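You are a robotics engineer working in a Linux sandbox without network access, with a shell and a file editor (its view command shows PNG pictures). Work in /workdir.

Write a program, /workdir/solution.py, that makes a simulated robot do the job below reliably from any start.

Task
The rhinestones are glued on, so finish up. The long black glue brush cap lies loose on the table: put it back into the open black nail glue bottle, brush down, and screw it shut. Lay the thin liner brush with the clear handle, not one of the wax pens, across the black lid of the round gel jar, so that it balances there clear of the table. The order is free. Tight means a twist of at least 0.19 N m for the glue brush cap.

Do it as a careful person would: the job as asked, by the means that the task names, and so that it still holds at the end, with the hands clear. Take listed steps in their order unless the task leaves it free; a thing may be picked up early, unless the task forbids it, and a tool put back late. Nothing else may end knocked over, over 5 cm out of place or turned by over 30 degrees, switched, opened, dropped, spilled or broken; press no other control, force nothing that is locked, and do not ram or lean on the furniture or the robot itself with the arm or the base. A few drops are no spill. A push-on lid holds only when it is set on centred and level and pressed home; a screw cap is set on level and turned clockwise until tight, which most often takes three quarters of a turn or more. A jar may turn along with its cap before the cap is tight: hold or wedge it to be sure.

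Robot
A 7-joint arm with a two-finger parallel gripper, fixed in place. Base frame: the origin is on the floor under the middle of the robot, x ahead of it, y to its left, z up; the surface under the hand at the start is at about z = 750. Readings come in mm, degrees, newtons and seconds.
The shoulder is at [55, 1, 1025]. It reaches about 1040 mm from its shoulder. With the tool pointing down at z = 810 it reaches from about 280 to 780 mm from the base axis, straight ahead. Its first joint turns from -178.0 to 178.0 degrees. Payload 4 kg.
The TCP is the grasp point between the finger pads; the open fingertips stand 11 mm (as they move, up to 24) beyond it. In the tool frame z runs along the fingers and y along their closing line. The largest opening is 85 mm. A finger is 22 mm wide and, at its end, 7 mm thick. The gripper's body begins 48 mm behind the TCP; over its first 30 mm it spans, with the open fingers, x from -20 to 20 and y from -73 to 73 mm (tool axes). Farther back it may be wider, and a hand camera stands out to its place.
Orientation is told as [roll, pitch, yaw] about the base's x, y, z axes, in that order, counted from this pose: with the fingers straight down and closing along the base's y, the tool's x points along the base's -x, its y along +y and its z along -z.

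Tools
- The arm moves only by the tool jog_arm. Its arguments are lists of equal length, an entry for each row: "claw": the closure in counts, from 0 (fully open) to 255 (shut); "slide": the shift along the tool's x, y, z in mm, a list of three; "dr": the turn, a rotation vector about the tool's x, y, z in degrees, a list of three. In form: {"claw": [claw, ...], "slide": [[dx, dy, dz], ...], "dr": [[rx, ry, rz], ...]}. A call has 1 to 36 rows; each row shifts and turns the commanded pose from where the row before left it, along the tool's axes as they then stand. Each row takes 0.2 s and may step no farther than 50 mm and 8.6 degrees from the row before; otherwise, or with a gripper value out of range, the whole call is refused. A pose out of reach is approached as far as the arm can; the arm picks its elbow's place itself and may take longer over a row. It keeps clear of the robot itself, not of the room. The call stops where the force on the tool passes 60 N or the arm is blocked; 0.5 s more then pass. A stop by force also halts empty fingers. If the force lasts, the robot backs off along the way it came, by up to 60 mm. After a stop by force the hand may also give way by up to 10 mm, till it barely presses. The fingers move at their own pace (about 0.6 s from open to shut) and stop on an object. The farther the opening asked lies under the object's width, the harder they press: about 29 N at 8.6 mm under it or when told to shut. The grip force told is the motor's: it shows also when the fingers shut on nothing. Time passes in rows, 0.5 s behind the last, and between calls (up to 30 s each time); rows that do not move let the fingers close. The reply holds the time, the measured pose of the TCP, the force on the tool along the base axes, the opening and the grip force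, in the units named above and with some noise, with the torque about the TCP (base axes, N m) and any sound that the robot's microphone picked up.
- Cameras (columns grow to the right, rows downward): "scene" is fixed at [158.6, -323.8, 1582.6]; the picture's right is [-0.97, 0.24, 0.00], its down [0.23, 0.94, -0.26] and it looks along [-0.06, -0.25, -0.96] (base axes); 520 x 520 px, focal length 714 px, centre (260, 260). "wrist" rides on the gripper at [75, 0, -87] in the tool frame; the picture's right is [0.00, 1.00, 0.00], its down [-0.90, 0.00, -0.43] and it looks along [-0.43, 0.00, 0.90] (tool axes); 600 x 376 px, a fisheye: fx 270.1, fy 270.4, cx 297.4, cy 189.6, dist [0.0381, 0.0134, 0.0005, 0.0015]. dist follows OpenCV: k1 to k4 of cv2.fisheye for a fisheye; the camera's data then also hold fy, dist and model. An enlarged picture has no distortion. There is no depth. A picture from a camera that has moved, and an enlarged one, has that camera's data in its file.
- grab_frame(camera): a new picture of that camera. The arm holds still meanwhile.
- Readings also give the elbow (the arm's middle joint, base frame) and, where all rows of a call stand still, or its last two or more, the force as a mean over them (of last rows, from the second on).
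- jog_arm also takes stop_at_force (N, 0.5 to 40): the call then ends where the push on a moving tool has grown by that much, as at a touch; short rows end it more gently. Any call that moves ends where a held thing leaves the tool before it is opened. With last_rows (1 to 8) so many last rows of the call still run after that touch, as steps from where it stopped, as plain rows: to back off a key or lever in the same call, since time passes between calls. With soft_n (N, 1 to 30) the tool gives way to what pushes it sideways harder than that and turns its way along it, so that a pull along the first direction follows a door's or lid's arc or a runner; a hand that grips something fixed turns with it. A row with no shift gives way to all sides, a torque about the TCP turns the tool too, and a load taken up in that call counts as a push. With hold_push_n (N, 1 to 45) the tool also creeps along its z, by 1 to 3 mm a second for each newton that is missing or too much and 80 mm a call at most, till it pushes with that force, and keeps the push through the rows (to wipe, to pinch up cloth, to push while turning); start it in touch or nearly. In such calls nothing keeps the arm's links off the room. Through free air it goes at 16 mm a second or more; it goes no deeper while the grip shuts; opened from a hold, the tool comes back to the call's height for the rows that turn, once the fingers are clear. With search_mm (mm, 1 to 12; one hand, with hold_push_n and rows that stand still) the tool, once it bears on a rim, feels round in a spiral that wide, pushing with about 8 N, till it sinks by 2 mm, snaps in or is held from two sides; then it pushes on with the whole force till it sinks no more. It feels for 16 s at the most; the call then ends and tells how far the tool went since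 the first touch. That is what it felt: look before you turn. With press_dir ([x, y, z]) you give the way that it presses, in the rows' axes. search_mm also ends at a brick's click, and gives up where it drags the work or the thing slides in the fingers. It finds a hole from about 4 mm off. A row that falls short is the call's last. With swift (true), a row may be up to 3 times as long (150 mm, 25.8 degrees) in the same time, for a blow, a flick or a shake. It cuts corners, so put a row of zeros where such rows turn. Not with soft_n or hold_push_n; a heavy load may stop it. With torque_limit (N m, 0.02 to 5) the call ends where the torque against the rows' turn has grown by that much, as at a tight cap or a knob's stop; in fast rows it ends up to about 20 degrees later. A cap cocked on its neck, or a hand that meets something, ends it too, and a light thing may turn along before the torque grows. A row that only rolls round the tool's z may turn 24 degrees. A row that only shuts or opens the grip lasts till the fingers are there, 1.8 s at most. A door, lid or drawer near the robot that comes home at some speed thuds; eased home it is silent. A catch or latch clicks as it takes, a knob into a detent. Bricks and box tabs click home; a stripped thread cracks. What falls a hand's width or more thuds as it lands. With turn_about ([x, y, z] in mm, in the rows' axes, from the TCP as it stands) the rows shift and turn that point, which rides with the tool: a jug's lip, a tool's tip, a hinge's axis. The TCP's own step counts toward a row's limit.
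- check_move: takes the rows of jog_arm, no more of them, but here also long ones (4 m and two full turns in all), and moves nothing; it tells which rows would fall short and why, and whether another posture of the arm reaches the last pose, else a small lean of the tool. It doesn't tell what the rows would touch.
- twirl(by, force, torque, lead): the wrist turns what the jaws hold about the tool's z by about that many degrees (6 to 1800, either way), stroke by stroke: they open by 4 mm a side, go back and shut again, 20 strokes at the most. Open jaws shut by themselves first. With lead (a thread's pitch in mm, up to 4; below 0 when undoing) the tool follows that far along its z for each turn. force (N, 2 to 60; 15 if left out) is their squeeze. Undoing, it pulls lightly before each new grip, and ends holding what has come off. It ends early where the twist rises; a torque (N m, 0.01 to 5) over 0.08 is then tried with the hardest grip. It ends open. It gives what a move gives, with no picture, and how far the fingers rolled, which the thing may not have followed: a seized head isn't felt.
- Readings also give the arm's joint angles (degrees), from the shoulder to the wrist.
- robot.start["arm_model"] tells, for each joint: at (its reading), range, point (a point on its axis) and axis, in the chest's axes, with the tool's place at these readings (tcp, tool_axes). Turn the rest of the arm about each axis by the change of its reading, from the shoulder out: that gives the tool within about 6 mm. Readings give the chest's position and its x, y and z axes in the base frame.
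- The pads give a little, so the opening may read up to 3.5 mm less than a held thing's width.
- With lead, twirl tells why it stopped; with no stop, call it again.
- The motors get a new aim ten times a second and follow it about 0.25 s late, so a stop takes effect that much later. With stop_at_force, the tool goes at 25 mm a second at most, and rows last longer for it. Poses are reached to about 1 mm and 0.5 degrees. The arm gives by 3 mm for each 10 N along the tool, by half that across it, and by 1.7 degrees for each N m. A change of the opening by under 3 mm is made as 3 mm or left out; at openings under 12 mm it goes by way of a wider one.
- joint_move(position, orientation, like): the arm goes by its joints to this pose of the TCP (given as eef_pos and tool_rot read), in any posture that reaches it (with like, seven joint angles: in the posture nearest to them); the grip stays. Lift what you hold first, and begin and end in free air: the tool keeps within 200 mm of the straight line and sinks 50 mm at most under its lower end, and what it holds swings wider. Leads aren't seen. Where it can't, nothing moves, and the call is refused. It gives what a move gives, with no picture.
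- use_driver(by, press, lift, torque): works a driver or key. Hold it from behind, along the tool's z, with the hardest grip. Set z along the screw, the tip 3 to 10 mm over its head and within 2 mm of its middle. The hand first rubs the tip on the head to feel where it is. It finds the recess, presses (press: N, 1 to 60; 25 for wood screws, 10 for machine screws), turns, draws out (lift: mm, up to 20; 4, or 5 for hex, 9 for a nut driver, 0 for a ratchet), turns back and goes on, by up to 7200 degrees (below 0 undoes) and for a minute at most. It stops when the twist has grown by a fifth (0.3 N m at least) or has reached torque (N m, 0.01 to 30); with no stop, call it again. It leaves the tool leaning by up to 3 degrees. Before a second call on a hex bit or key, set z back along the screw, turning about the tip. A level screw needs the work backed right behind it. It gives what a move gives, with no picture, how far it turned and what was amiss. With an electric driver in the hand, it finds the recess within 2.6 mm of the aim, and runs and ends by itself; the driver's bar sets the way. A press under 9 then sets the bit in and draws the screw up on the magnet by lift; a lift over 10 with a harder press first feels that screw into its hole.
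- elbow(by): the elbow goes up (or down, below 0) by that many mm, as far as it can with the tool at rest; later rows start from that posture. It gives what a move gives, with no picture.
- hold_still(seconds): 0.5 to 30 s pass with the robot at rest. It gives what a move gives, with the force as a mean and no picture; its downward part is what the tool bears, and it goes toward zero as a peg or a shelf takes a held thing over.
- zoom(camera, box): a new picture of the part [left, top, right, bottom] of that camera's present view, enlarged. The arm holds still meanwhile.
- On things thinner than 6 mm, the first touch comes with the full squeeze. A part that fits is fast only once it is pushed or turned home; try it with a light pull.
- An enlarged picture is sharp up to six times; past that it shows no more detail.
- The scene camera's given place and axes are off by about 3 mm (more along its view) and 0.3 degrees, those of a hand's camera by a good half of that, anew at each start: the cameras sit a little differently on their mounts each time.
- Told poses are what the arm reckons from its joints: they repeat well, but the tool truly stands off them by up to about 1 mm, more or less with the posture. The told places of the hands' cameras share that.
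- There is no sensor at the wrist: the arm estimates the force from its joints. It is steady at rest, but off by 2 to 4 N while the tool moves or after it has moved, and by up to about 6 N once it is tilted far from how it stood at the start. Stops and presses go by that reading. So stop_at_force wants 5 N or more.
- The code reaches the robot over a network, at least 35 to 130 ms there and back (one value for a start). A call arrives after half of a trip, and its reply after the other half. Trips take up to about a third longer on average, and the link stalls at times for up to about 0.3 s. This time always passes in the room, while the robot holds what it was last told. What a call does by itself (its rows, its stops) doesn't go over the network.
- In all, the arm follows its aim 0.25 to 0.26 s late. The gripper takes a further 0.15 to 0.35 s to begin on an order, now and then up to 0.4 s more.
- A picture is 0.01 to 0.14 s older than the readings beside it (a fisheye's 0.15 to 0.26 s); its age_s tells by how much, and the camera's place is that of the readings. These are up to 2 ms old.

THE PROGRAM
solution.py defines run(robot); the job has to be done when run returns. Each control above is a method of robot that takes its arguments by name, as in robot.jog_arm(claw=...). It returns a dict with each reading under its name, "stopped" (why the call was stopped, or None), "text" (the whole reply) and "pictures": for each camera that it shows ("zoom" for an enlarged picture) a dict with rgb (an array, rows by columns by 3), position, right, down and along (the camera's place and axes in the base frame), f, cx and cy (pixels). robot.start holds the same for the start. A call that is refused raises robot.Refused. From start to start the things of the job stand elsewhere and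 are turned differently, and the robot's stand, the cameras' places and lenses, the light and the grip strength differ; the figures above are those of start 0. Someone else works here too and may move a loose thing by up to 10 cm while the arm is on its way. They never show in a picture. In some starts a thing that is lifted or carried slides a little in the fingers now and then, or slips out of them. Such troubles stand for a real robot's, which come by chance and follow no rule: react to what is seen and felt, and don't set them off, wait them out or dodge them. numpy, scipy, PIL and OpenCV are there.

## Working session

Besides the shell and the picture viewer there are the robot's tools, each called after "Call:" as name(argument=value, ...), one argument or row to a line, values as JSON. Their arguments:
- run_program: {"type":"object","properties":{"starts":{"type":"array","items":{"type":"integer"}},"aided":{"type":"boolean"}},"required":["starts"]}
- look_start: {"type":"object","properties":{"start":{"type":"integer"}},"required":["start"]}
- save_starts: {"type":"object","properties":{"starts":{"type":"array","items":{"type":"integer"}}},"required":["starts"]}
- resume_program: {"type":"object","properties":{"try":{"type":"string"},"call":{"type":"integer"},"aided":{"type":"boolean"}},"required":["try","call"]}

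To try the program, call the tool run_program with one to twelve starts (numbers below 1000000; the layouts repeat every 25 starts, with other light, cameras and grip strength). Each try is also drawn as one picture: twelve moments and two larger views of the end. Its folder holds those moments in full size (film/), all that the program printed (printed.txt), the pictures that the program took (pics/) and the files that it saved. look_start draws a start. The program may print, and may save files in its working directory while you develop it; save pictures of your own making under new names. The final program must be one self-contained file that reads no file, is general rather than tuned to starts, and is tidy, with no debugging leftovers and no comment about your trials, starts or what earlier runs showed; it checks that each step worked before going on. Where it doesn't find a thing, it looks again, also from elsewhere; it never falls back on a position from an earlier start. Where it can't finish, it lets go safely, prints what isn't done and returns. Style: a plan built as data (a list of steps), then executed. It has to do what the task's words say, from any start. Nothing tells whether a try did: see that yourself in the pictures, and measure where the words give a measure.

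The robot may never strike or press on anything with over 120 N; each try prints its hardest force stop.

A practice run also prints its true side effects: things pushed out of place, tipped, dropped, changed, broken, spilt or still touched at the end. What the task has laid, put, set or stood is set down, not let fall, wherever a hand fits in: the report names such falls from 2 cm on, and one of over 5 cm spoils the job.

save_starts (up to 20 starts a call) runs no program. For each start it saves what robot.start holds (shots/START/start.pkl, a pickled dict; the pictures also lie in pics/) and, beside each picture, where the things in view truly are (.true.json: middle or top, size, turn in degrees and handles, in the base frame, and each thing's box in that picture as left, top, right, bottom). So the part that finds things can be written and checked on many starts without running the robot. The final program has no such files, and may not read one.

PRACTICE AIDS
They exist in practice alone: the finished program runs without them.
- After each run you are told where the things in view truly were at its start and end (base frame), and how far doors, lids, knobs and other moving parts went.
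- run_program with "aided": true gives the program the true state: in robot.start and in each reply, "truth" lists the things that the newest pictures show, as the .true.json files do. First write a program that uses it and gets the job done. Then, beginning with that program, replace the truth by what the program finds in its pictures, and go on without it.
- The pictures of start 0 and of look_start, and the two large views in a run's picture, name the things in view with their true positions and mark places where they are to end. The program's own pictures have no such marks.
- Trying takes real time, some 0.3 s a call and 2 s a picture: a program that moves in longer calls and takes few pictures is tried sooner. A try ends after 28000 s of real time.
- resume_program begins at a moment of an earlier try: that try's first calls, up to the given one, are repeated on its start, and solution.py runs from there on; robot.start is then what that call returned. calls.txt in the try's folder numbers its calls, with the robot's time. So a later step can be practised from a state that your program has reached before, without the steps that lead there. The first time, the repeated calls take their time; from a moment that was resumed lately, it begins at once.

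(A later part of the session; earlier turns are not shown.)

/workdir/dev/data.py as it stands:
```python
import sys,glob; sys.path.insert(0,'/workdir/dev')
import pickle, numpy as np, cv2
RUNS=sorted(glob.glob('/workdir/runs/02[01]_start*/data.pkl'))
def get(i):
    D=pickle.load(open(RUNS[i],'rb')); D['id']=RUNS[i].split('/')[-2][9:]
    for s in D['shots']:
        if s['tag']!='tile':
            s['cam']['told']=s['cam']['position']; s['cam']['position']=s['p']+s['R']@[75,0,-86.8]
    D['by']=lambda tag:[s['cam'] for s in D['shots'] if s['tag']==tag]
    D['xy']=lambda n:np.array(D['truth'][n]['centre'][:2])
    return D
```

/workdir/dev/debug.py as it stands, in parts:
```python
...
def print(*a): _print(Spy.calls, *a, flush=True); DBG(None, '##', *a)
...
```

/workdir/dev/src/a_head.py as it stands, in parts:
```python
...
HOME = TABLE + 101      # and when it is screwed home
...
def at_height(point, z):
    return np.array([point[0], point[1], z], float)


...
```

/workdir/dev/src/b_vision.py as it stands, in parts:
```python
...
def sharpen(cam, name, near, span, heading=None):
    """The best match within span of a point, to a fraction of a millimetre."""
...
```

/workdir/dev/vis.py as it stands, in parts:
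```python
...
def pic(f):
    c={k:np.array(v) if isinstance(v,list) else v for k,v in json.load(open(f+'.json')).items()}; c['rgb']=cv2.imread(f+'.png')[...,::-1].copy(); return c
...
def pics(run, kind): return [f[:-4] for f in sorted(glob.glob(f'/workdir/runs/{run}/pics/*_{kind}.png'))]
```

Call:
run_program(
  starts=[60,61,62,63,65,66,67,70,72,73,74],
  aided=true,
)

```text
start 60: the program ran to its end; ended at 319 s after 183 calls; force stops 0; side effects: none; picture: runs/034_start60/film.png
truly, at the start (base frame, mm): nail glue bottle middle [120.0, -501.0, 778.0], turned -83.0 degrees; liner brush middle [231.0, -599.0, 755.0], turned 85.0 degrees; gel jar lid middle [116.0, -646.0, 789.0], turned 0.0 degrees; pearl wax pen middle [349.0, -480.0, 755.0], turned -67.0 degrees; glue brush cap middle [280.0, -567.0, 759.0], turned 0.0 degrees; nail drill handpiece middle [547.0, -465.0, 766.0], turned 0.0 degrees; handpiece cradle middle [550.0, -465.0, 761.0], turned 0.0 degrees; primer brush cap middle [75.0, -533.0, 787.0], turned 8.0 degrees; coiled cord middle [161.0, -405.0, 678.0]; cotton swab middle [71.0, -486.0, 752.0], turned 102.0 degrees; primer bottle middle [75.0, -533.0, 774.0], turned 8.0 degrees; blue wax pen middle [56.0, -533.0, 756.0], turned 97.0 degrees; paper towel middle [460.0, -669.0, 751.0], its own corners [[531.0, -706.0, 750.0], [531.0, -706.0, 751.0], [427.0, -741.0, 751.0], [427.0, -741.0, 750.0]], 53% lying open; builder gel jar middle [116.0, -646.0, 770.0], turned 0.0 degrees; cherry brush cap middle [685.0, -565.0, 789.0], turned -14.0 degrees
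truly, at the end (base frame, mm): nail glue bottle middle [118.0, -500.0, 778.0], turned -22.0 degrees; liner brush middle [120.0, -646.0, 800.0], turned -5.0 degrees; gel jar lid middle [116.0, -645.0, 789.0], turned 0.0 degrees; primer brush cap middle [75.0, -533.0, 787.0], turned 8.0 degrees; builder gel jar middle [116.0, -645.0, 770.0], turned 0.0 degrees; glue brush cap middle [118.0, -500.0, 803.0], turned 32.0 degrees; primer bottle middle [75.0, -533.0, 774.0], turned 8.0 degrees; blue wax pen middle [56.0, -533.0, 756.0], turned 97.0 degrees; cotton swab middle [71.0, -486.0, 752.0], turned 102.0 degrees; quilted arm rest middle [216.0, -792.0, 772.0]; drill power switch middle [-132.0, -543.0, 822.0], turned to -13.0 degrees (shut -13.0, open 13.0); direction slider middle [-140.0, -503.0, 825.0], slid to 0.0 (shut 0.0, open 14.0); speed dial middle [-191.0, -542.0, 826.0], turned to 0.0 degrees (shut 0.0, open 270.0); nail drill control box middle [-170.0, -525.0, 785.0], turned 0.0 degrees; gel curing lamp middle [-180.0, -825.0, 800.0], turned 0.0 degrees; pearl wax pen middle [349.0, -480.0, 755.0], turned -67.0 degrees
truly, parts that move: drill power switch turns from -13 (shut) to 13 (open) degrees: -13 at the start, -13 to -13 on the way, -13 at the end; direction slider slides from 0 (shut) to 14 (open) mm: 0 at the start, 0 to 0 on the way, 0 at the end; speed dial turns from 0 (shut) to 270 (open) degrees: 0 at the start, 0 to 0 on the way, 0 at the end; dust collector switch turns from -13 (shut) to 13 (open) degrees: -13 at the start, -13 to -13 on the way, -13 at the end; sanding band turns from 0 (shut) to 360 (open) degrees: -0 at the start, -0 to -0 on the way, -0 at the end; ninety second button slides from 0 (shut) to 2 (open) mm: -0 at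 the start, -0 to -0 on the way, -0 at the end
183 Done.
183 cpu 28 calls 183

start 61: the program ran to its end; ended at 316 s after 189 calls; force stops 0; side effects: none; picture: runs/034_start61/film.png
truly, at the start (base frame, mm): nail glue bottle middle [290.0, -578.0, 778.0], turned -19.0 degrees; liner brush middle [125.0, -504.0, 755.0], turned -4.0 degrees; gel jar lid middle [66.0, -646.0, 789.0], turned 0.0 degrees; direction slider middle [-190.0, -503.0, 825.0], slid to 0.0 (shut 0.0, open 14.0); speed dial middle [-241.0, -542.0, 826.0], turned to 0.0 degrees (shut 0.0, open 270.0); drill power switch middle [-182.0, -543.0, 822.0], turned to -13.0 degrees (shut -13.0, open 13.0); nail drill control box middle [-220.0, -525.0, 785.0], turned 0.0 degrees; primer brush cap middle [25.0, -533.0, 787.0], turned 8.0 degrees; blue wax pen middle [6.0, -533.0, 756.0], turned 97.0 degrees; cotton swab middle [21.0, -486.0, 752.0], turned 102.0 degrees; primer bottle middle [25.0, -533.0, 774.0], turned 8.0 degrees; nail drill control box cord middle [-500.0, -513.0, 761.0]; builder gel jar middle [66.0, -646.0, 770.0], turned 0.0 degrees
truly, at the end (base frame, mm): nail glue bottle middle [294.0, -580.0, 778.0], turned 42.0 degrees; liner brush middle [68.0, -646.0, 800.0], turned -4.0 degrees; gel jar lid middle [66.0, -646.0, 789.0], turned 0.0 degrees; primer brush cap middle [25.0, -533.0, 787.0], turned 8.0 degrees; builder gel jar middle [66.0, -646.0, 770.0], turned 0.0 degrees; primer bottle middle [25.0, -533.0, 774.0], turned 8.0 degrees; blue wax pen middle [6.0, -533.0, 756.0], turned 97.0 degrees; cotton swab middle [21.0, -486.0, 752.0], turned 102.0 degrees; quilted arm rest middle [166.0, -792.0, 772.0]; drill power switch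 middle [-182.0, -543.0, 822.0], turned to -13.0 degrees (shut -13.0, open 13.0); direction slider middle [-190.0, -503.0, 825.0], slid to 0.0 (shut 0.0, open 14.0); glue brush cap middle [294.0, -580.0, 803.0], turned 113.0 degrees; speed dial middle [-241.0, -542.0, 826.0], turned to 0.0 degrees (shut 0.0, open 270.0); nail drill control box middle [-220.0, -525.0, 785.0], turned 0.0 degrees; gel curing lamp middle [-230.0, -825.0, 800.0], turned 0.0 degrees; pearl wax pen middle [299.0, -480.0, 755.0], turned -67.0 degrees
truly, parts that move: direction slider slides from 0 (shut) to 14 (open) mm: 0 at the start, 0 to 0 on the way, 0 at the end; speed dial turns from 0 (shut) to 270 (open) degrees: 0 at the start, 0 to 0 on the way, 0 at the end; drill power switch turns from -13 (shut) to 13 (open) degrees: -13 at the start, -13 to -13 on the way, -13 at the end; dust collector switch turns from -13 (shut) to 13 (open) degrees: -13 at the start, -13 to -13 on the way, -13 at the end; ninety second button slides from 0 (shut) to 2 (open) mm: -0 at the start, -0 to -0 on the way, -0 at the end; sixty second button slides from 0 (shut) to 2 (open) mm: -0 at the start, -0 to -0 on the way, -0 at the end; thirty second button slides from 0 (shut) to 2 (open) mm: -0 at the start, -0 to -0 on the way, -0 at the end; sanding band turns from 0 (shut) to 360 (open) degrees: -0 at the start, -0 to -0 on the way, -0 at the end
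189 Done.
189 cpu 28 calls 189

start 62: the program ran to its end; ended at 325 s after 195 calls; force stops 0; side effects: none; picture: runs/034_start62/film.png
truly, at the start (base frame, mm): nail glue bottle middle [144.0, -532.0, 778.0], turned 4.0 degrees; liner brush middle [31.0, -574.0, 755.0], turned -67.0 degrees; gel jar lid middle [16.0, -646.0, 789.0], turned 0.0 degrees; pearl wax pen middle [249.0, -480.0, 755.0], turned -67.0 degrees; primer brush cap middle [-25.0, -533.0, 787.0], turned 8.0 degrees; glue brush cap middle [180.0, -567.0, 759.0], turned 0.0 degrees; primer bottle middle [-25.0, -533.0, 774.0], turned 8.0 degrees; cotton swab middle [-29.0, -486.0, 752.0], turned 102.0 degrees; blue wax pen middle [-44.0, -533.0, 756.0], turned 97.0 degrees; builder gel jar middle [16.0, -646.0, 770.0], turned 0.0 degrees; coiled cord middle [61.0, -405.0, 678.0]; nail drill handpiece middle [447.0, -465.0, 766.0], turned 0.0 degrees; handpiece cradle middle [450.0, -465.0, 761.0], turned 0.0 degrees; paper towel middle [360.0, -669.0, 751.0], its own corners [[431.0, -706.0, 750.0], [431.0, -706.0, 751.0], [327.0, -741.0, 751.0], [327.0, -741.0, 750.0]], 53% lying open
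truly, at the end (base frame, mm): nail glue bottle middle [142.0, -536.0, 778.0], turned 54.0 degrees; liner brush middle [21.0, -646.0, 800.0], turned -7.0 degrees; gel jar lid middle [16.0, -646.0, 789.0], turned 0.0 degrees; primer brush cap middle [-25.0, -533.0, 787.0], turned 8.0 degrees; builder gel jar middle [16.0, -646.0, 770.0], turned 0.0 degrees; primer bottle middle [-25.0, -533.0, 774.0], turned 8.0 degrees; blue wax pen middle [-44.0, -533.0, 756.0], turned 97.0 degrees; glue brush cap middle [142.0, -536.0, 803.0], turned 34.0 degrees; cotton swab middle [-29.0, -486.0, 752.0], turned 102.0 degrees; quilted arm rest middle [116.0, -792.0, 772.0]; drill power switch middle [-232.0, -543.0, 822.0], turned to -13.0 degrees (shut -13.0, open 13.0); direction slider middle [-240.0, -503.0, 825.0], slid to 0.0 (shut 0.0, open 14.0); speed dial middle [-291.0, -542.0, 826.0], turned to 0.0 degrees (shut 0.0, open 270.0); nail drill control box middle [-270.0, -525.0, 785.0], turned 0.0 degrees; gel curing lamp middle [-280.0, -825.0, 800.0], turned 0.0 degrees; pearl wax pen middle [249.0, -480.0, 755.0], turned -67.0 degrees
truly, parts that move: drill power switch turns from -13 (shut) to 13 (open) degrees: -13 at the start, -13 to -13 on the way, -13 at the end; direction slider slides from 0 (shut) to 14 (open) mm: 0 at the start, 0 to 0 on the way, 0 at the end; speed dial turns from 0 (shut) to 270 (open) degrees: 0 at the start, 0 to 0 on the way, 0 at the end; sanding band turns from 0 (shut) to 360 (open) degrees: -0 at the start, -0 to -0 on the way, -0 at the end
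195 Done.
195 cpu 29 calls 195

start 63: the program ran to its end; ended at 317 s after 197 calls; force stops 0; side effects: none; picture: runs/034_start63/film.png
truly, at the start (base frame, mm): nail glue bottle middle [341.0, -596.0, 778.0], turned 35.0 degrees; liner brush middle [131.0, -524.0, 755.0], turned -67.0 degrees; gel jar lid middle [116.0, -596.0, 789.0], turned 0.0 degrees; direction slider middle [-140.0, -453.0, 825.0], slid to 0.0 (shut 0.0, open 14.0); drill power switch middle [-132.0, -493.0, 822.0], turned to -13.0 degrees (shut -13.0, open 13.0); speed dial middle [-191.0, -492.0, 826.0], turned to 0.0 degrees (shut 0.0, open 270.0); nail drill control box middle [-170.0, -475.0, 785.0], turned 0.0 degrees; primer brush cap middle [75.0, -483.0, 787.0], turned 8.0 degrees; cotton swab middle [71.0, -436.0, 752.0], turned 102.0 degrees; primer bottle middle [75.0, -483.0, 774.0], turned 8.0 degrees; blue wax pen middle [56.0, -483.0, 756.0], turned 97.0 degrees; builder gel jar middle [116.0, -596.0, 770.0], turned 0.0 degrees
truly, at the end (base frame, mm): nail glue bottle middle [341.0, -599.0, 778.0], turned 93.0 degrees; liner brush middle [118.0, -597.0, 800.0], turned -7.0 degrees; gel jar lid middle [116.0, -596.0, 789.0], turned 0.0 degrees; primer brush cap middle [75.0, -483.0, 787.0], turned 8.0 degrees; builder gel jar middle [116.0, -596.0, 770.0], turned 0.0 degrees; primer bottle middle [75.0, -483.0, 774.0], turned 8.0 degrees; blue wax pen middle [56.0, -483.0, 756.0], turned 97.0 degrees; cotton swab middle [71.0, -436.0, 752.0], turned 102.0 degrees; quilted arm rest middle [216.0, -742.0, 772.0]; drill power switch middle [-132.0, -493.0, 822.0], turned to -13.0 degrees (shut -13.0, open 13.0); glue brush cap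 middle [341.0, -599.0, 803.0], turned 94.0 degrees; direction slider middle [-140.0, -453.0, 825.0], slid to 0.0 (shut 0.0, open 14.0); nail drill control box middle [-170.0, -475.0, 785.0], turned 0.0 degrees; ninety second button middle [-140.0, -830.0, 850.0], slid to -0.0 (shut 0.0, open 2.0); gel curing lamp middle [-180.0, -775.0, 800.0], turned 0.0 degrees; pearl wax pen middle [349.0, -430.0, 755.0], turned -67.0 degrees
truly, parts that move: direction slider slides from 0 (shut) to 14 (open) mm: 0 at the start, 0 to 0 on the way, 0 at the end; drill power switch turns from -13 (shut) to 13 (open) degrees: -13 at the start, -13 to -13 on the way, -13 at the end; speed dial turns from 0 (shut) to 270 (open) degrees: 0 at the start, 0 to 0 on the way, 0 at the end; ninety second button slides from 0 (shut) to 2 (open) mm: -0 at the start, -0 to -0 on the way, -0 at the end; sixty second button slides from 0 (shut) to 2 (open) mm: -0 at the start, -0 to -0 on the way, -0 at the end; thirty second button slides from 0 (shut) to 2 (open) mm: -0 at the start, -0 to -0 on the way, -0 at the end; sanding band turns from 0 (shut) to 360 (open) degrees: -0 at the start, -0 to -0 on the way, -0 at the end
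197 Done.
197 cpu 31 calls 197

start 65: the program ran to its end; ended at 319 s after 186 calls; force stops 0; side effects: none; picture: runs/034_start65/film.png
truly, at the start (base frame, mm): nail glue bottle middle [323.0, -400.0, 778.0], turned 147.0 degrees; liner brush middle [477.0, -288.0, 755.0], turned -100.0 degrees; gel jar lid middle [503.0, -410.0, 789.0], turned 45.0 degrees; pearl wax pen middle [551.0, -128.0, 755.0], turned -22.0 degrees; nail drill handpiece middle [680.0, 22.0, 766.0], turned 45.0 degrees; handpiece cradle middle [682.0, 25.0, 761.0], turned 45.0 degrees; sanding band middle [740.0, 82.0, 766.0], turned to -0.0 degrees (shut 0.0, open 360.0); glue brush cap middle [564.0, -239.0, 759.0], turned 45.0 degrees; paper towel middle [763.0, -183.0, 751.0], its own corners [[839.0, -159.0, 750.0], [839.0, -159.0, 751.0], [791.0, -258.0, 751.0], [791.0, -258.0, 750.0]], 53% lying open; cherry brush cap middle [849.0, 49.0, 789.0], turned 31.0 degrees; cotton swab middle [827.0, -61.0, 752.0], turned 59.0 degrees; cherry polish bottle middle [849.0, 49.0, 774.0], turned 31.0 degrees; cotton swab middle [847.0, -69.0, 752.0], turned 40.0 degrees; cotton swab middle [856.0, -85.0, 752.0], turned 53.0 degrees; coiled cord middle [365.0, -208.0, 678.0]; rose brush cap middle [890.0, 79.0, 789.0], turned 39.0 degrees
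truly, at the end (base frame, mm): nail glue bottle middle [326.0, -406.0, 778.0], turned -153.0 degrees; liner brush middle [500.0, -413.0, 800.0], turned -144.0 degrees; gel jar lid middle [503.0, -410.0, 789.0], turned 45.0 degrees; primer brush cap middle [394.0, -360.0, 787.0], turned 53.0 degrees; builder gel jar middle [503.0, -410.0, 770.0], turned 45.0 degrees; glue brush cap middle [326.0, -406.0, 803.0], turned 142.0 degrees; primer bottle middle [394.0, -360.0, 774.0], turned 53.0 degrees; blue wax pen middle [381.0, -373.0, 756.0], turned 142.0 degrees; cotton swab middle [358.0, -329.0, 752.0], turned 147.0 degrees; quilted arm rest middle [677.0, -443.0, 772.0]; drill power switch middle [255.0, -513.0, 822.0], turned to -13.0 degrees (shut -13.0, open 13.0); direction slider middle [221.0, -490.0, 825.0], slid to 0.0 (shut 0.0, open 14.0); speed dial middle [212.0, -554.0, 826.0], turned to 0.0 degrees (shut 0.0, open 270.0); nail drill control box middle [216.0, -527.0, 785.0], turned 45.0 degrees; gel curing lamp middle [421.0, -746.0, 800.0], turned 45.0 degrees; pearl wax pen middle [551.0, -128.0, 755.0], turned -22.0 degrees
truly, parts that move: sanding band turns from 0 (shut) to 360 (open) degrees: -0 at the start, -0 to -0 on the way, -0 at the end; direction slider slides from 0 (shut) to 14 (open) mm: 0 at the start, 0 to 0 on the way, 0 at the end; drill power switch turns from -13 (shut) to 13 (open) degrees: -13 at the start, -13 to -13 on the way, -13 at the end; speed dial turns from 0 (shut) to 270 (open) degrees: 0 at the start, 0 to 0 on the way, 0 at the end; dust collector switch turns from -13 (shut) to 13 (open) degrees: -13 at the start, -13 to -13 on the way, -13 at the end
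186 Done.
186 cpu 29 calls 186

start 66: the program ran to its end; ended at 316 s after 194 calls; force stops 0; side effects: none; picture: runs/034_start66/film.png
truly, at the start (base frame, mm): nail glue bottle middle [13.0, -596.0, 778.0], turned 92.0 degrees; liner brush middle [131.0, -574.0, 755.0], turned -67.0 degrees; gel jar lid middle [116.0, -646.0, 789.0], turned 0.0 degrees; primer brush cap middle [75.0, -533.0, 787.0], turned 8.0 degrees; primer bottle middle [75.0, -533.0, 774.0], turned 8.0 degrees; cotton swab middle [71.0, -486.0, 752.0], turned 102.0 degrees; blue wax pen middle [56.0, -533.0, 756.0], turned 97.0 degrees; glue brush cap middle [280.0, -567.0, 759.0], turned 0.0 degrees; pearl wax pen middle [349.0, -480.0, 755.0], turned -67.0 degrees; builder gel jar middle [116.0, -646.0, 770.0], turned 0.0 degrees; direction slider middle [-140.0, -503.0, 825.0], slid to 0.0 (shut 0.0, open 14.0); coiled cord middle [161.0, -405.0, 678.0]; drill power switch middle [-132.0, -543.0, 822.0], turned to -13.0 degrees (shut -13.0, open 13.0); speed dial middle [-191.0, -542.0, 826.0], turned to 0.0 degrees (shut 0.0, open 270.0); nail drill control box middle [-170.0, -525.0, 785.0], turned 0.0 degrees
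truly, at the end (base frame, mm): nail glue bottle middle [13.0, -599.0, 778.0], turned 152.0 degrees; liner brush middle [120.0, -647.0, 800.0], turned -7.0 degrees; gel jar lid middle [116.0, -646.0, 789.0], turned 0.0 degrees; glue brush cap middle [13.0, -599.0, 803.0], turned 44.0 degrees; primer brush cap middle [75.0, -533.0, 787.0], turned 8.0 degrees; builder gel jar middle [116.0, -646.0, 770.0], turned 0.0 degrees; primer bottle middle [75.0, -533.0, 774.0], turned 8.0 degrees; blue wax pen middle [56.0, -533.0, 756.0], turned 97.0 degrees; cotton swab middle [71.0, -486.0, 752.0], turned 102.0 degrees; quilted arm rest middle [216.0, -792.0, 772.0]; drill power switch middle [-132.0, -543.0, 822.0], turned to -13.0 degrees (shut -13.0, open 13.0); direction slider middle [-140.0, -503.0, 825.0], slid to 0.0 (shut 0.0, open 14.0); speed dial middle [-191.0, -542.0, 826.0], turned to 0.0 degrees (shut 0.0, open 270.0); nail drill control box middle [-170.0, -525.0, 785.0], turned 0.0 degrees; gel curing lamp middle [-180.0, -825.0, 800.0], turned 0.0 degrees; pearl wax pen middle [349.0, -480.0, 755.0], turned -67.0 degrees
truly, parts that move: direction slider slides from 0 (shut) to 14 (open) mm: 0 at the start, 0 to 0 on the way, 0 at the end; drill power switch turns from -13 (shut) to 13 (open) degrees: -13 at the start, -13 to -13 on the way, -13 at the end; speed dial turns from 0 (shut) to 270 (open) degrees: 0 at the start, 0 to 0 on the way, 0 at the end; dust collector switch turns from -13 (shut) to 13 (open) degrees: -13 at the start, -13 to -13 on the way, -13 at the end; sanding band turns from 0 (shut) to 360 (open) degrees: -0 at the start, -0 to -0 on the way, -0 at the end; ninety second button slides from 0 (shut) to 2 (open) mm: -0 at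 the start, -0 to -0 on the way, -0 at the end
194 Done.
194 cpu 29 calls 194

start 67: the program ran to its end; ended at 399 s after 236 calls; force stops 0; side effects: none; picture: runs/034_start67/film.png
truly, at the start (base frame, mm): nail glue bottle middle [367.0, -444.0, 778.0], turned -4.0 degrees; liner brush middle [81.0, -524.0, 755.0], turned -67.0 degrees; gel jar lid middle [66.0, -596.0, 789.0], turned 0.0 degrees; pearl wax pen middle [299.0, -430.0, 755.0], turned -67.0 degrees; glue brush cap middle [230.0, -517.0, 759.0], turned 0.0 degrees; primer brush cap middle [25.0, -483.0, 787.0], turned 8.0 degrees; primer bottle middle [25.0, -483.0, 774.0], turned 8.0 degrees; cotton swab middle [21.0, -436.0, 752.0], turned 102.0 degrees; nail drill handpiece middle [497.0, -415.0, 766.0], turned 0.0 degrees; blue wax pen middle [6.0, -483.0, 756.0], turned 97.0 degrees; coiled cord middle [111.0, -355.0, 678.0]; handpiece cradle middle [500.0, -415.0, 761.0], turned 0.0 degrees; builder gel jar middle [66.0, -596.0, 770.0], turned 0.0 degrees; paper towel middle [410.0, -619.0, 751.0], its own corners [[481.0, -656.0, 750.0], [481.0, -656.0, 751.0], [377.0, -691.0, 751.0], [377.0, -691.0, 750.0]], 53% lying open; sanding band middle [581.0, -415.0, 766.0], turned to -0.0 degrees (shut 0.0, open 360.0); quilted arm rest middle [166.0, -742.0, 772.0]
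truly, at the end (base frame, mm): nail glue bottle middle [368.0, -445.0, 778.0], turned 130.0 degrees; liner brush middle [71.0, -597.0, 800.0], turned -8.0 degrees; gel jar lid middle [66.0, -596.0, 789.0], turned 0.0 degrees; builder gel jar middle [66.0, -596.0, 770.0], turned 0.0 degrees; primer brush cap middle [25.0, -483.0, 787.0], turned 8.0 degrees; primer bottle middle [25.0, -483.0, 774.0], turned 8.0 degrees; blue wax pen middle [6.0, -483.0, 756.0], turned 97.0 degrees; quilted arm rest middle [166.0, -742.0, 772.0]; cotton swab middle [21.0, -436.0, 752.0], turned 102.0 degrees; drill power switch middle [-182.0, -493.0, 822.0], turned to -13.0 degrees (shut -13.0, open 13.0); direction slider middle [-190.0, -453.0, 825.0], slid to 0.0 (shut 0.0, open 14.0); speed dial middle [-241.0, -492.0, 826.0], turned to 0.0 degrees (shut 0.0, open 270.0); nail drill control box middle [-220.0, -475.0, 785.0], turned 0.0 degrees; gel curing lamp middle [-230.0, -775.0, 800.0], turned 0.0 degrees; pearl wax pen middle [299.0, -430.0, 755.0], turned -67.0 degrees; coiled cord middle [111.0, -355.0, 678.0]
truly, parts that move: sanding band turns from 0 (shut) to 360 (open) degrees: -0 at the start, -0 to -0 on the way, -0 at the end; drill power switch turns from -13 (shut) to 13 (open) degrees: -13 at the start, -13 to -13 on the way, -13 at the end; direction slider slides from 0 (shut) to 14 (open) mm: 0 at the start, 0 to 0 on the way, 0 at the end; speed dial turns from 0 (shut) to 270 (open) degrees: 0 at the start, 0 to 0 on the way, 0 at the end
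151 tighten the cap: the cap is not on the bottle
236 Done.
236 cpu 30 calls 236

start 70: the program ran to its end; ended at 317 s after 194 calls; force stops 0; side effects: none; picture: runs/034_start70/film.png
truly, at the start (base frame, mm): nail glue bottle middle [422.0, -537.0, 778.0], turned 139.0 degrees; liner brush middle [219.0, -499.0, 755.0], turned 179.0 degrees; gel jar lid middle [116.0, -646.0, 789.0], turned 0.0 degrees; pearl wax pen middle [349.0, -480.0, 755.0], turned -67.0 degrees; nail drill handpiece middle [547.0, -465.0, 766.0], turned 0.0 degrees; glue brush cap middle [280.0, -567.0, 759.0], turned 0.0 degrees; handpiece cradle middle [550.0, -465.0, 761.0], turned 0.0 degrees; primer brush cap middle [75.0, -533.0, 787.0], turned 8.0 degrees; cotton swab middle [71.0, -486.0, 752.0], turned 102.0 degrees; primer bottle middle [75.0, -533.0, 774.0], turned 8.0 degrees; coiled cord middle [161.0, -405.0, 678.0]
truly, at the end (base frame, mm): nail glue bottle middle [422.0, -537.0, 778.0], turned -162.0 degrees; liner brush middle [110.0, -645.0, 800.0], turned 178.0 degrees; gel jar lid middle [116.0, -646.0, 789.0], turned 0.0 degrees; primer brush cap middle [75.0, -533.0, 787.0], turned 8.0 degrees; builder gel jar middle [116.0, -646.0, 770.0], turned 0.0 degrees; primer bottle middle [75.0, -533.0, 774.0], turned 8.0 degrees; blue wax pen middle [56.0, -533.0, 756.0], turned 97.0 degrees; cotton swab middle [71.0, -486.0, 752.0], turned 102.0 degrees; quilted arm rest middle [216.0, -792.0, 772.0]; drill power switch middle [-132.0, -543.0, 822.0], turned to -13.0 degrees (shut -13.0, open 13.0); direction slider middle [-140.0, -503.0, 825.0], slid to 0.0 (shut 0.0, open 14.0); speed dial middle [-191.0, -542.0, 826.0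], turned to 0.0 degrees (shut 0.0, open 270.0); nail drill control box middle [-170.0, -525.0, 785.0], turned 0.0 degrees; gel curing lamp middle [-180.0, -825.0, 800.0], turned 0.0 degrees; pearl wax pen middle [349.0, -480.0, 755.0], turned -67.0 degrees; coiled cord middle [161.0, -405.0, 678.0]
truly, parts that move: direction slider slides from 0 (shut) to 14 (open) mm: 0 at the start, 0 to 0 on the way, 0 at the end; drill power switch turns from -13 (shut) to 13 (open) degrees: -13 at the start, -13 to -13 on the way, -13 at the end; speed dial turns from 0 (shut) to 270 (open) degrees: 0 at the start, 0 to 0 on the way, 0 at the end; dust collector switch turns from -13 (shut) to 13 (open) degrees: -13 at the start, -13 to -13 on the way, -13 at the end; sanding band turns from 0 (shut) to 360 (open) degrees: -0 at the start, -0 to -0 on the way, -0 at the end; ninety second button slides from 0 (shut) to 2 (open) mm: -0 at the start, -0 to -0 on the way, -0 at the end
194 Done.
194 cpu 28 calls 194

start 72: the program ran to its end; ended at 303 s after 184 calls; force stops 0; side effects: none; picture: runs/034_start72/film.png
truly, at the start (base frame, mm): nail glue bottle middle [267.0, -583.0, 778.0], turned -125.0 degrees; liner brush middle [79.0, -488.0, 755.0], turned 143.0 degrees; gel jar lid middle [16.0, -596.0, 789.0], turned 0.0 degrees; direction slider middle [-240.0, -453.0, 825.0], slid to 0.0 (shut 0.0, open 14.0); drill power switch middle [-232.0, -493.0, 822.0], turned to -13.0 degrees (shut -13.0, open 13.0); speed dial middle [-291.0, -492.0, 826.0], turned to 0.0 degrees (shut 0.0, open 270.0); primer brush cap middle [-25.0, -483.0, 787.0], turned 8.0 degrees; nail drill control box middle [-270.0, -475.0, 785.0], turned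 0.0 degrees; primer bottle middle [-25.0, -483.0, 774.0], turned 8.0 degrees; blue wax pen middle [-44.0, -483.0, 756.0], turned 97.0 degrees; cotton swab middle [-29.0, -436.0, 752.0], turned 102.0 degrees; builder gel jar middle [16.0, -596.0, 770.0], turned 0.0 degrees; coiled cord middle [61.0, -355.0, 678.0]; gel curing lamp middle [-280.0, -775.0, 800.0], turned 0.0 degrees; glue brush cap middle [180.0, -517.0, 759.0], turned 0.0 degrees; ninety second button middle [-240.0, -830.0, 850.0], slid to -0.0 (shut 0.0, open 2.0)
truly, at the end (base frame, mm): nail glue bottle middle [263.0, -587.0, 778.0], turned 167.0 degrees; liner brush middle [11.0, -595.0, 800.0], turned 173.0 degrees; gel jar lid middle [16.0, -596.0, 789.0], turned 0.0 degrees; primer brush cap middle [-25.0, -483.0, 787.0], turned 8.0 degrees; builder gel jar middle [16.0, -595.0, 770.0], turned 0.0 degrees; primer bottle middle [-25.0, -483.0, 774.0], turned 8.0 degrees; blue wax pen middle [-44.0, -483.0, 756.0], turned 97.0 degrees; cotton swab middle [-29.0, -436.0, 752.0], turned 102.0 degrees; quilted arm rest middle [116.0, -742.0, 772.0]; drill power switch middle [-232.0, -493.0, 822.0], turned to -13.0 degrees (shut -13.0, open 13.0); direction slider middle [-240.0, -453.0, 825.0], slid to 0.0 (shut 0.0, open 14.0); glue brush cap middle [263.0, -587.0, 803.0], turned -9.0 degrees; nail drill control box middle [-270.0, -475.0, 785.0], turned 0.0 degrees; gel curing lamp middle [-280.0, -775.0, 800.0], turned 0.0 degrees; pearl wax pen middle [249.0, -430.0, 755.0], turned -67.0 degrees; coiled cord middle [61.0, -355.0, 678.0]
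truly, parts that move: direction slider slides from 0 (shut) to 14 (open) mm: 0 at the start, 0 to 0 on the way, 0 at the end; drill power switch turns from -13 (shut) to 13 (open) degrees: -13 at the start, -13 to -13 on the way, -13 at the end; speed dial turns from 0 (shut) to 270 (open) degrees: 0 at the start, 0 to 0 on the way, 0 at the end; ninety second button slides from 0 (shut) to 2 (open) mm: -0 at the start, -0 to -0 on the way, -0 at the end; sixty second button slides from 0 (shut) to 2 (open) mm: -0 at the start, -0 to -0 on the way, -0 at the end; sanding band turns from 0 (shut) to 360 (open) degrees: -0 at the start, -0 to -0 on the way, -0 at the end
184 Done.
184 cpu 29 calls 184

start 73: the program ran to its end; ended at 313 s after 179 calls; force stops 0; side effects: none; picture: runs/034_start73/film.png
truly, at the start (base frame, mm): nail glue bottle middle [571.0, -255.0, 778.0], turned -136.0 degrees; liner brush middle [435.0, -477.0, 755.0], turned 129.0 degrees; gel jar lid middle [574.0, -410.0, 789.0], turned 45.0 degrees; pearl wax pen middle [622.0, -128.0, 755.0], turned -22.0 degrees
truly, at the end (base frame, mm): nail glue bottle middle [576.0, -258.0, 778.0], turned -76.0 degrees; liner brush middle [577.0, -408.0, 800.0], turned 39.0 degrees; gel jar lid middle [574.0, -410.0, 789.0], turned 45.0 degrees; primer brush cap middle [465.0, -360.0, 787.0], turned 53.0 degrees; builder gel jar middle [574.0, -410.0, 770.0], turned 45.0 degrees; primer bottle middle [465.0, -360.0, 774.0], turned 53.0 degrees; glue brush cap middle [576.0, -258.0, 803.0], turned 54.0 degrees; blue wax pen middle [451.0, -373.0, 756.0], turned 142.0 degrees; cotton swab middle [429.0, -329.0, 752.0], turned 147.0 degrees; quilted arm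 rest middle [748.0, -443.0, 772.0]; drill power switch middle [326.0, -513.0, 822.0], turned to -13.0 degrees (shut -13.0, open 13.0); direction slider middle [292.0, -490.0, 825.0], slid to 0.0 (shut 0.0, open 14.0); speed dial middle [283.0, -554.0, 826.0], turned to 0.0 degrees (shut 0.0, open 270.0); nail drill control box middle [286.0, -527.0, 785.0], turned 45.0 degrees; gel curing lamp middle [491.0, -746.0, 800.0], turned 45.0 degrees; pearl wax pen middle [622.0, -128.0, 755.0], turned -22.0 degrees
truly, parts that move: direction slider slides from 0 (shut) to 14 (open) mm: 0 at the start, 0 to 0 on the way, 0 at the end; drill power switch turns from -13 (shut) to 13 (open) degrees: -13 at the start, -13 to -13 on the way, -13 at the end; speed dial turns from 0 (shut) to 270 (open) degrees: 0 at the start, 0 to 0 on the way, 0 at the end; dust collector switch turns from -13 (shut) to 13 (open) degrees: -13 at the start, -13 to -13 on the way, -13 at the end; sanding band turns from 0 (shut) to 360 (open) degrees: -0 at the start, -0 to -0 on the way, -0 at the end; ninety second button slides from 0 (shut) to 2 (open) mm: -0 at the start, -0 to -0 on the way, -0 at the end
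179 Done.
179 cpu 29 calls 179

start 74: the program ran to its end; ended at 320 s after 199 calls; force stops 0; side effects: none; picture: runs/034_start74/film.png
truly, at the start (base frame, mm): nail glue bottle middle [302.0, -609.0, 778.0], turned -12.0 degrees; liner brush middle [81.0, -574.0, 755.0], turned -67.0 degrees; gel jar lid middle [66.0, -646.0, 789.0], turned 0.0 degrees; direction slider middle [-190.0, -503.0, 825.0], slid to 0.0 (shut 0.0, open 14.0); drill power switch middle [-182.0, -543.0, 822.0], turned to -13.0 degrees (shut -13.0, open 13.0); speed dial middle [-241.0, -542.0, 826.0], turned to 0.0 degrees (shut 0.0, open 270.0); nail drill control box middle [-220.0, -525.0, 785.0], turned 0.0 degrees; primer brush cap middle [25.0, -533.0, 787.0], turned 8.0 degrees; primer bottle middle [25.0, -533.0, 774.0], turned 8.0 degrees; blue wax pen middle [6.0, -533.0, 756.0], turned 97.0 degrees; cotton swab middle [21.0, -486.0, 752.0], turned 102.0 degrees; builder gel jar middle [66.0, -646.0, 770.0], turned 0.0 degrees; coiled cord middle [111.0, -405.0, 678.0]; gel curing lamp middle [-230.0, -825.0, 800.0], turned 0.0 degrees
truly, at the end (base frame, mm): nail glue bottle middle [302.0, -614.0, 778.0], turned 50.0 degrees; liner brush middle [71.0, -647.0, 800.0], turned -7.0 degrees; gel jar lid middle [66.0, -646.0, 789.0], turned 0.0 degrees; primer brush cap middle [25.0, -533.0, 787.0], turned 8.0 degrees; builder gel jar middle [66.0, -646.0, 770.0], turned 0.0 degrees; primer bottle middle [25.0, -533.0, 774.0], turned 8.0 degrees; blue wax pen middle [6.0, -533.0, 756.0], turned 97.0 degrees; cotton swab middle [21.0, -486.0, 752.0], turned 102.0 degrees; quilted arm rest middle [166.0, -792.0, 772.0]; drill power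 switch middle [-182.0, -543.0, 822.0], turned to -13.0 degrees (shut -13.0, open 13.0); direction slider middle [-190.0, -503.0, 825.0], slid to 0.0 (shut 0.0, open 14.0); glue brush cap middle [302.0, -614.0, 803.0], turned 96.0 degrees; speed dial middle [-241.0, -542.0, 826.0], turned to 0.0 degrees (shut 0.0, open 270.0); nail drill control box middle [-220.0, -525.0, 785.0], turned 0.0 degrees; gel curing lamp middle [-230.0, -825.0, 800.0], turned 0.0 degrees; pearl wax pen middle [299.0, -480.0, 755.0], turned -67.0 degrees
truly, parts that move: direction slider slides from 0 (shut) to 14 (open) mm: 0 at the start, 0 to 0 on the way, 0 at the end; drill power switch turns from -13 (shut) to 13 (open) degrees: -13 at the start, -13 to -13 on the way, -13 at the end; speed dial turns from 0 (shut) to 270 (open) degrees: 0 at the start, 0 to 0 on the way, 0 at the end; ninety second button slides from 0 (shut) to 2 (open) mm: -0 at the start, -0 to -0 on the way, -0 at the end; sixty second button slides from 0 (shut) to 2 (open) mm: -0 at the start, -0 to -0 on the way, -0 at the end; thirty second button slides from 0 (shut) to 2 (open) mm: -0 at the start, -0 to -0 on the way, -0 at the end; dust collector switch turns from -13 (shut) to 13 (open) degrees: -13 at the start, -13 to -13 on the way, -13 at the end; sanding band turns from 0 (shut) to 360 (open) degrees: -0 at the start, -0 to -0 on the way, -0 at the end
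199 Done.
199 cpu 30 calls 199
```

```bash
cd /workdir/runs; sed -n 1,200p 034_start67/log.txt | cut -c1-170 | grep -v "^ *[0-9]* --"; grep -h "tight \|pressed" 034_*/log.txt | cut -c1-150; tail -12 034_start70/log.txt | cut -c1-160
```

```text
 17   recognise bottle [NO <[22.40 -471.42 780.00] 0.0 s0.65>]  C[230, -517, 759]t90 B[367, -444]y-4t0
 21   recognise bottle <[363.80 -443.42 780.00] 0.0 s0.93>  C[230, -517, 759]t90 B[367, -444]y-4t0
 24   recognise bottle <[365.60 -446.22 780.00] 0.0 s0.94>  C[230, -517, 759]t90 B[367, -444]y-4t0
 27   recognise bottle <[366.60 -441.32 780.00] 0.0 s0.93>  C[230, -517, 759]t90 B[367, -444]y-4t0
 27 bottle 366.19 -443.79 [2.21 -1.66 -0.68] 
 30   recognise cap <[228.80 -534.72 759.00] 89.0 s0.76>  C[230, -517, 759]t90 B[367, -444]y-4t0
 30 cap grip 13 15.00 4.25 
 36   recognise cap <[229.90 -535.42 759.00] 89.5 s0.69>  C[230, -517, 759]t90 B[367, -444]y-4t0
 38 touch 749.48 [1.10 -0.70 0.00] 
 40 grip 17.90 
 51 hover [-91.00 50.00 0.00 102.00 102.00 -80.00 -28.00] 
 52 held 0.73 1 [-0.67 0.11 0.82] [-1.06 0.36 -0.66] 17.90  C[367, -443, 894]t0 B[367, -444]y-4t0 rel100
 54 held 0.72 1 [-0.24 0.04 0.28] [-0.33 -0.07 -0.07] 17.90  C[367, -443, 861]t1 B[367, -444]y-4t0 rel99
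 54 bottle in view 0.53 [-0.05 -0.50] 
 56 peck [0.00 0.00] 3.34 [0.49 0.26] 
 57 bottle in view 0.64 [-0.04 -0.33]  C[367, -443, 814]t1 B[367, -444]y-5t0 rel100
 59 lifted 0.15 0.58  C[367, -444, 821]t1 B[367, -444]y-4t0 rel99
 61 held 0.75 1 [0.35 0.02 -0.45] [0.44 -0.08 -0.08] 17.90  C[367, -443, 844]t1 B[367, -444]y-4t0 rel99
 61 miss [-0.01 0.59] 
 63 peck [0 -1] -0.21 [1.10 0.01] 
 64 bottle in view 0.62 [1.44 0.17]  C[368, -444, 810]t1 B[368, -444]y-5t1 rel100
 66 lifted 6.05 0.50  C[367, -444, 817]t1 B[368, -444]y-5t1 rel100
 82 top [367.73 -444.13 857.94] 0.20  C[368, -444, 810]t0 B[368, -444]y-5t0 rel100
 95 top [367.88 -443.64 855.42] 0.23  C[369, -444, 808]t0 B[369, -444]y-8t0 rel223
107 top [368.30 -444.24 853.02] 0.19  C[369, -444, 806]t0 B[369, -444]y-14t0 rel348
119 top [367.77 -444.62 850.99] 0.11  C[369, -445, 803]t0 B[369, -445]y-31t0 rel125
130 top [367.27 -443.82 850.99] 0.00  C[368, -444, 803]t0 B[368, -444]y91t0 rel124
140 pressed 0.40 45.60 [0.73 -1.18 22.81] 539.69 
145    ! [] stopped in row 3: the torque grew by the amount asked; the c 
145 tight True 1.20 44.70 [0.33 -0.28 23.41] 
151   recognise sticker [NO <[366.27 -444.02 850.99] 0.0 s0.58>]  C[367, -443, 803]t0 B[367, -443]y56t0 rel109
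151 ## tighten the cap: the cap is not on the bottle 
160 top [366.58 -443.48 850.69] 0.01  C[367, -443, 803]t0 B[367, -443]y56t0 rel109
171 top [367.15 -443.96 850.85] 0.24  C[368, -444, 803]t0 B[368, -444]y176t0 rel109
181 pressed 2.80 48.40 [0.95 -1.24 22.95] 539.75 
186    ! [] stopped in row 3: the torque grew by the amount asked; the c 
186 tight True 1.00 46.30 [0.95 -0.74 23.65] 
192 top [367.06 -444.83 851.31] 0.11  C[368, -445, 803]t0 B[368, -445]y130t0 rel106
207   recognise jar <[64.50 -595.42 795.00] 0.0 s0.82>  B[368, -445]y130t0 L[81, -524, 755]y-67t0
210   recognise liner <[79.50 -521.82 754.50] -67.5 s0.81>  C[368, -445, 803]t0 B[368, -445]y130t0 rel106
210 liner grip -5 0.00 -0.94 
215   recognise liner <[80.20 -523.22 754.50] -67.5 s0.79>  C[368, -445, 803]t0 B[368, -445]y130t0 rel106
217 touch 749.61 [0.70 -1.40 0.00] 
219 grip 9.10 
221 laying 0.67 
225   recognise jar <[64.90 -595.12 795.00] 0.0 s0.57>  C[368, -445, 803]t0 B[368, -445]y130t0 rel106
225   recognise laid liner <[68.49 -595.63 829.51] -7.9 s0.68> 
225 in hand [-0.40 0.05 0.00] 8.70 
227 set down [0.12 -0.82 -0.20] 
236   recognise laid liner <[70.20 -596.92 799.50] -8.0 s0.82>  B[368, -445]y130t0 L[71, -597, 800]y-8t0
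236 check [0.72 -1.16 4.50] 
236 ## Done. 
236 ## cpu 30 calls 236 
127 pressed -0.10 46.40 [0.22 -0.95 22.91] 503.34 
132 tight True 1.20 47.20 [0.02 -0.75 23.51] 
132 pressed -1.40 41.00 [0.59 -0.46 22.65] 626.79 
137 tight True 1.20 41.70 [0.89 -0.26 23.15] 
138 pressed -0.20 44.60 [0.21 -1.22 22.45] 541.14 
144 tight True 15.00 43.00 [0.11 -0.62 23.15] 
139 pressed 0.30 39.40 [0.06 -0.91 23.61] 662.05 
144 tight True 1.40 41.20 [0.36 -1.21 24.41] 
128 pressed 1.30 46.20 [1.30 -1.25 23.03] 484.89 
133 tight True 2.00 44.00 [0.50 -0.55 23.53] 
136 pressed -0.90 43.50 [0.17 -1.00 22.31] 600.57 
141 tight True 3.60 43.30 [0.07 -0.90 23.01] 
140 pressed 0.40 45.60 [0.73 -1.18 22.81] 539.69 
145 tight True 1.20 44.70 [0.33 -0.28 23.41] 
181 pressed 2.80 48.40 [0.95 -1.24 22.95] 539.75 
186 tight True 1.00 46.30 [0.95 -0.74 23.65] 
136 pressed -0.80 38.70 [0.70 -0.38 22.08] 646.56 
141 tight True 1.40 37.70 [1.10 -0.38 22.78] 
127 pressed -1.10 44.00 [0.13 -0.57 22.97] 620.04 
132 tight True 11.50 41.80 [0.03 -0.47 23.37] 
124 pressed 2.40 47.30 [1.23 -0.51 22.46] 573.74 
129 tight True 1.70 45.20 [1.83 -1.11 23.16] 
143 pressed -0.10 39.10 [0.33 -0.62 23.89] 661.08 
148 tight True 1.40 40.10 [-0.27 -0.82 24.69] 
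175 grip 9.10 
177 -- lay the liner 
177 laying 0.00 
182   recognise jar <[115.43 -645.41 795.00] 0.0 s0.53>  C[422, -537, 803]t0 B[422, -537]y-162t0 rel297
182   recognise laid liner <[109.38 -645.43 829.61] 178.5 s0.68> 
182 in hand [-1.41 -0.26 -0.00] 8.70 
185 set down [-0.04 -0.30 -0.20] 
190 -- check the liner 
194   recognise laid liner <[110.23 -644.71 799.50] 178.5 s0.82>  B[422, -537]y-162t0 L[110, -645, 800]y178t0
194 check [-0.58 0.58 4.50] 
194 ## Done. 
194 ## cpu 28 calls 194 
```

```bash
cd /workdir/runs; for s in 60 61 62 63 65 66 70 72 73 74; do echo == $s; grep -E " top \[|tight " 034_start$s/log.txt | tail -4 | cut -c1-150; done; ls 034_start67/pics | tr '\n' ' '; cat ../dev/vis.py ../dev/mont.py
```

```text
== 60
106 top [117.81 -500.05 851.71] 0.22  C[118, -500, 803]t0 B[118, -500]y-111t0 rel73
116 top [117.28 -499.85 851.39] 0.01  C[117, -500, 803]t0 B[117, -500]y11t0 rel71
132 tight True 1.20 47.20 [0.02 -0.75 23.51] 
138 top [117.80 -499.47 851.02] 0.03  C[118, -500, 803]t0 B[118, -500]y-22t0 rel54
== 61
108 top [293.32 -580.08 850.86] 0.13  C[294, -580, 803]t0 B[294, -580]y-45t0 rel88
120 top [292.61 -581.94 851.05] 0.09  C[293, -581, 803]t0 B[293, -581]y77t0 rel86
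137 tight True 1.20 41.70 [0.89 -0.26 23.15] 
143 top [293.39 -580.85 850.98] 0.26  C[294, -580, 803]t0 B[294, -580]y42t0 rel71
== 62
117 top [141.77 -534.63 851.38] 0.24  C[142, -535, 803]t0 B[142, -535]y-22t0 rel358
128 top [140.79 -535.08 851.65] 0.44  C[141, -535, 803]t0 B[141, -535]y100t0 rel356
144 tight True 15.00 43.00 [0.11 -0.62 23.15] 
150 top [142.54 -536.26 851.05] 0.16  C[142, -536, 803]t0 B[142, -536]y54t0 rel340
== 63
117 top [341.15 -599.61 850.64] 0.26  C[341, -599, 803]t0 B[341, -599]y7t0 rel18
128 top [341.04 -599.49 851.19] 0.15  C[341, -599, 803]t0 B[341, -599]y129t0 rel16
144 tight True 1.40 41.20 [0.36 -1.21 24.41] 
150 top [340.78 -598.82 851.14] 0.15  C[341, -599, 803]t0 B[341, -599]y93t0 rel1
== 65
105 top [325.72 -400.74 851.52] 0.22  C[325, -399, 803]t0 B[325, -399]y119t0 rel314
118 top [325.50 -405.75 851.27] 0.02  C[325, -405, 803]t0 B[325, -405]y-118t0 rel311
133 tight True 2.00 44.00 [0.50 -0.55 23.53] 
139 top [326.78 -407.03 850.76] 0.19  C[326, -406, 803]t0 B[326, -406]y-153t0 rel295
== 66
112 top [13.24 -597.52 851.44] 0.21  C[13, -597, 803]t0 B[13, -597]y66t0 rel271
124 top [12.53 -598.80 851.29] 0.26  C[12, -599, 803]t0 B[12, -599]y-173t0 rel269
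141 tight True 3.60 43.30 [0.07 -0.90 23.01] 
148 top [13.17 -599.22 851.66] 0.29  C[13, -599, 803]t0 B[13, -599]y152t0 rel252
== 70
113 top [421.23 -535.51 851.23] 0.15  C[422, -536, 803]t0 B[422, -536]y112t0 rel313
125 top [420.70 -536.52 851.52] 0.16  C[421, -536, 803]t0 B[421, -536]y-125t0 rel310
141 tight True 1.40 37.70 [1.10 -0.38 22.78] 
147 top [421.70 -536.78 850.97] 0.03  C[422, -537, 803]t0 B[422, -537]y-162t0 rel297
== 72
103 top [264.92 -584.33 852.03] 0.13  C[265, -584, 806]t0 B[265, -584]y-140t0 rel70
115 top [263.87 -585.53 850.83] 0.24  C[264, -586, 803]t0 B[264, -586]y-153t0 rel203
132 tight True 11.50 41.80 [0.03 -0.47 23.37] 
139 top [263.26 -586.00 850.90] 0.04  C[263, -587, 803]t0 B[263, -587]y167t0 rel184
== 73
102 top [572.34 -256.39 850.86] 0.39  C[573, -256, 803]t0 B[573, -256]y-163t0 rel147
112 top [572.97 -256.89 851.24] 0.56  C[574, -257, 803]t0 B[574, -257]y-41t0 rel146
129 tight True 1.70 45.20 [1.83 -1.11 23.16] 
135 top [575.51 -257.31 850.94] 0.03  C[576, -258, 803]t0 B[576, -258]y-76t0 rel130
== 74
117 top [301.97 -614.33 850.73] 0.42  C[302, -615, 803]t0 B[302, -615]y-35t0 rel61
131 top [301.87 -615.28 850.21] 0.13  C[301, -615, 803]t0 B[301, -615]y87t0 rel60
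148 tight True 1.40 40.10 [-0.27 -0.82 24.69] 
154 top [301.55 -614.06 850.40] 0.33  C[302, -614, 803]t0 B[302, -614]y50t0 rel46
000_scene.json 000_scene.png 000_wrist.json 000_wrist.png 001_scene.json 001_scene.png 007_wrist.json 007_wrist.png 012_wrist.json 012_wrist.png 015_wrist.json 015_wrist.png 020_zoom.json 020_zoom.png 025_zoom.json 025_zoom.png 029_zoom.json 029_zoom.png 033_zoom.json 033_zoom.png 037_zoom.json 037_zoom.png 045_zoom.json 045_zoom.png 065_zoom.json 065_zoom.png 068_zoom.json 068_zoom.png 072_zoom.json 072_zoom.png 074_zoom.json 074_zoom.png 076_zoom.json 076_zoom.png 080_zoom.json 080_zoom.png 082_zoom.json 082_zoom.png 099_zoom.json 099_zoom.png 101_zoom.json 101_zoom.png 114_zoom.json 114_zoom.png 117_zoom.json 117_zoom.png 128_zoom.json 128_zoom.png 130_zoom.json 130_zoom.png 142_zoom.json 142_zoom.png 144_zoom.json 144_zoom.png 155_zoom.json 155_zoom.png 157_zoom.json 157_zoom.png 178_zoom.json 178_zoom.png 180_zoom.json 180_zoom.png 188_zoom.json 188_zoom.png 190_zoom.json 190_zoom.png 200_zoom.json 200_zoom.png 203_zoom.json 203_zoom.png 223_zoom.json 223_zoom.png 225_zoom.json 225_zoom.png 231_wrist.json 231_wrist.png 235_wrist.json 235_wrist.png 238_wrist.json 238_wrist.png 241_zoom.json 241_zoom.png 245_zoom.json 245_zoom.png 250_zoom.json 250_zoom.png 261_zoom.json 261_zoom.png 273_zoom.json 273_zoom.png from data import *
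import time, json
from mont import mont
exec(''.join(open(f).read() for f in sorted(glob.glob('/workdir/dev/src/*.py'))))
def pic(f):
    c={k:np.array(v) if isinstance(v,list) else v for k,v in json.load(open(f+'.json')).items()}; c['rgb']=cv2.imread(f+'.png')[...,::-1].copy(); return c
def draw(cam,items,gain=1.6):
    im=cv2.convertScaleAbs(cam['rgb'][...,::-1].copy(),alpha=gain)
    for base,axis,prof in items:
        for u,v in outline(cam,base,axis,prof)[0].astype(int): im[v,u]=(0,255,0)
    return im
def shot(i):
    s=pickle.load(open(f'/workdir/shots/{i}/start.pkl','rb'))
    J=json.load(open(glob.glob(f'/workdir/shots/{i}/pics/*scene*true.json')[0])); J=J if isinstance(J,list) else J.get('things',J)
    return s,{t['name']:t for t in J}
class Fake:
    def __init__(s,start): s.start=start
def DBG(*a, **k): pass
def SAVE(*a, **k): pass
def F(x):
    if isinstance(x, Sighting): return f"<{F(x.at)} {bearing(x.heading):.1f} s{x.score:.2f}>"
    if isinstance(x, (float, np.floating)): return f"{x:.2f}"
    if isinstance(x, (np.ndarray, list, tuple)): return "[" + " ".join(F(v) for v in x) + "]"
    return str(x)
def pics(run, kind): return [f[:-4] for f in sorted(glob.glob(f'/workdir/runs/{run}/pics/*_{kind}.png'))]
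import sys,cv2,numpy as np
def mont(files,out,cols=4,size=400):
    ims=[]
    for f in files:
        im=cv2.imread(f) if isinstance(f,str) else f
        s=size/max(im.shape[:2]); im=cv2.resize(im,None,fx=s,fy=s,interpolation=cv2.INTER_AREA if s<1 else cv2.INTER_CUBIC)
        c=np.zeros((size,size,3),np.uint8); c[:im.shape[0],:im.shape[1]]=im[:size,:size]
        if isinstance(f,str): cv2.putText(c,f.split('/')[-1][:-4],(3,14),0,0.45,(0,255,255),1)
        ims.append(c)
    while len(ims)%cols: ims.append(np.zeros((size,size,3),np.uint8))
    cv2.imwrite(out,np.vstack([np.hstack(ims[i:i+cols]) for i in range(0,len(ims),cols)]))
if __name__=='__main__':
    mont(sys.argv[4:],sys.argv[1],int(sys.argv[2]),int(sys.argv[3]))
```

```bash
cd /workdir/dev; P=../runs/034_start67/pics; python3 mont.py m.png 4 300 $P/099_zoom.png $P/101_zoom.png $P/155_zoom.png $P/157_zoom.png $P/178_zoom.png $P/180_zoom.png $P/188_zoom.png $P/190_zoom.png
cat > t30.py <<'EOF'
from vis import *
import re
for run in sorted(glob.glob('/workdir/runs/03[34]_start*')):
    L=open(run+'/log.txt').read()
    tops=[np.array([float(x) for x in m.split()]) for m in re.findall(r' top \[([^\]]*)\]',L)]
    out=[]
    for f in pics(run.split('/')[-1],'zoom'):
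        c=pic(f)
        if c['f']<2000: continue
        best=None
        s=sharpen(c,'sticker',at_height(tops[-1],HOME+1),14)
        if abs(c['position'][2]-HOME)<175 and s.score>0.3: out.append(f"{s.score:.2f}")
    print(run[-8:],' '.join(out))
EOF
python3 t30.py
```

```text
_start18 
_start19 
_start21 
3_start4 
3_start5 
_start60 
_start61 
_start62 
_start63 
_start65 
_start66 
_start67 
_start70 
_start72 
_start73 
_start74 
```

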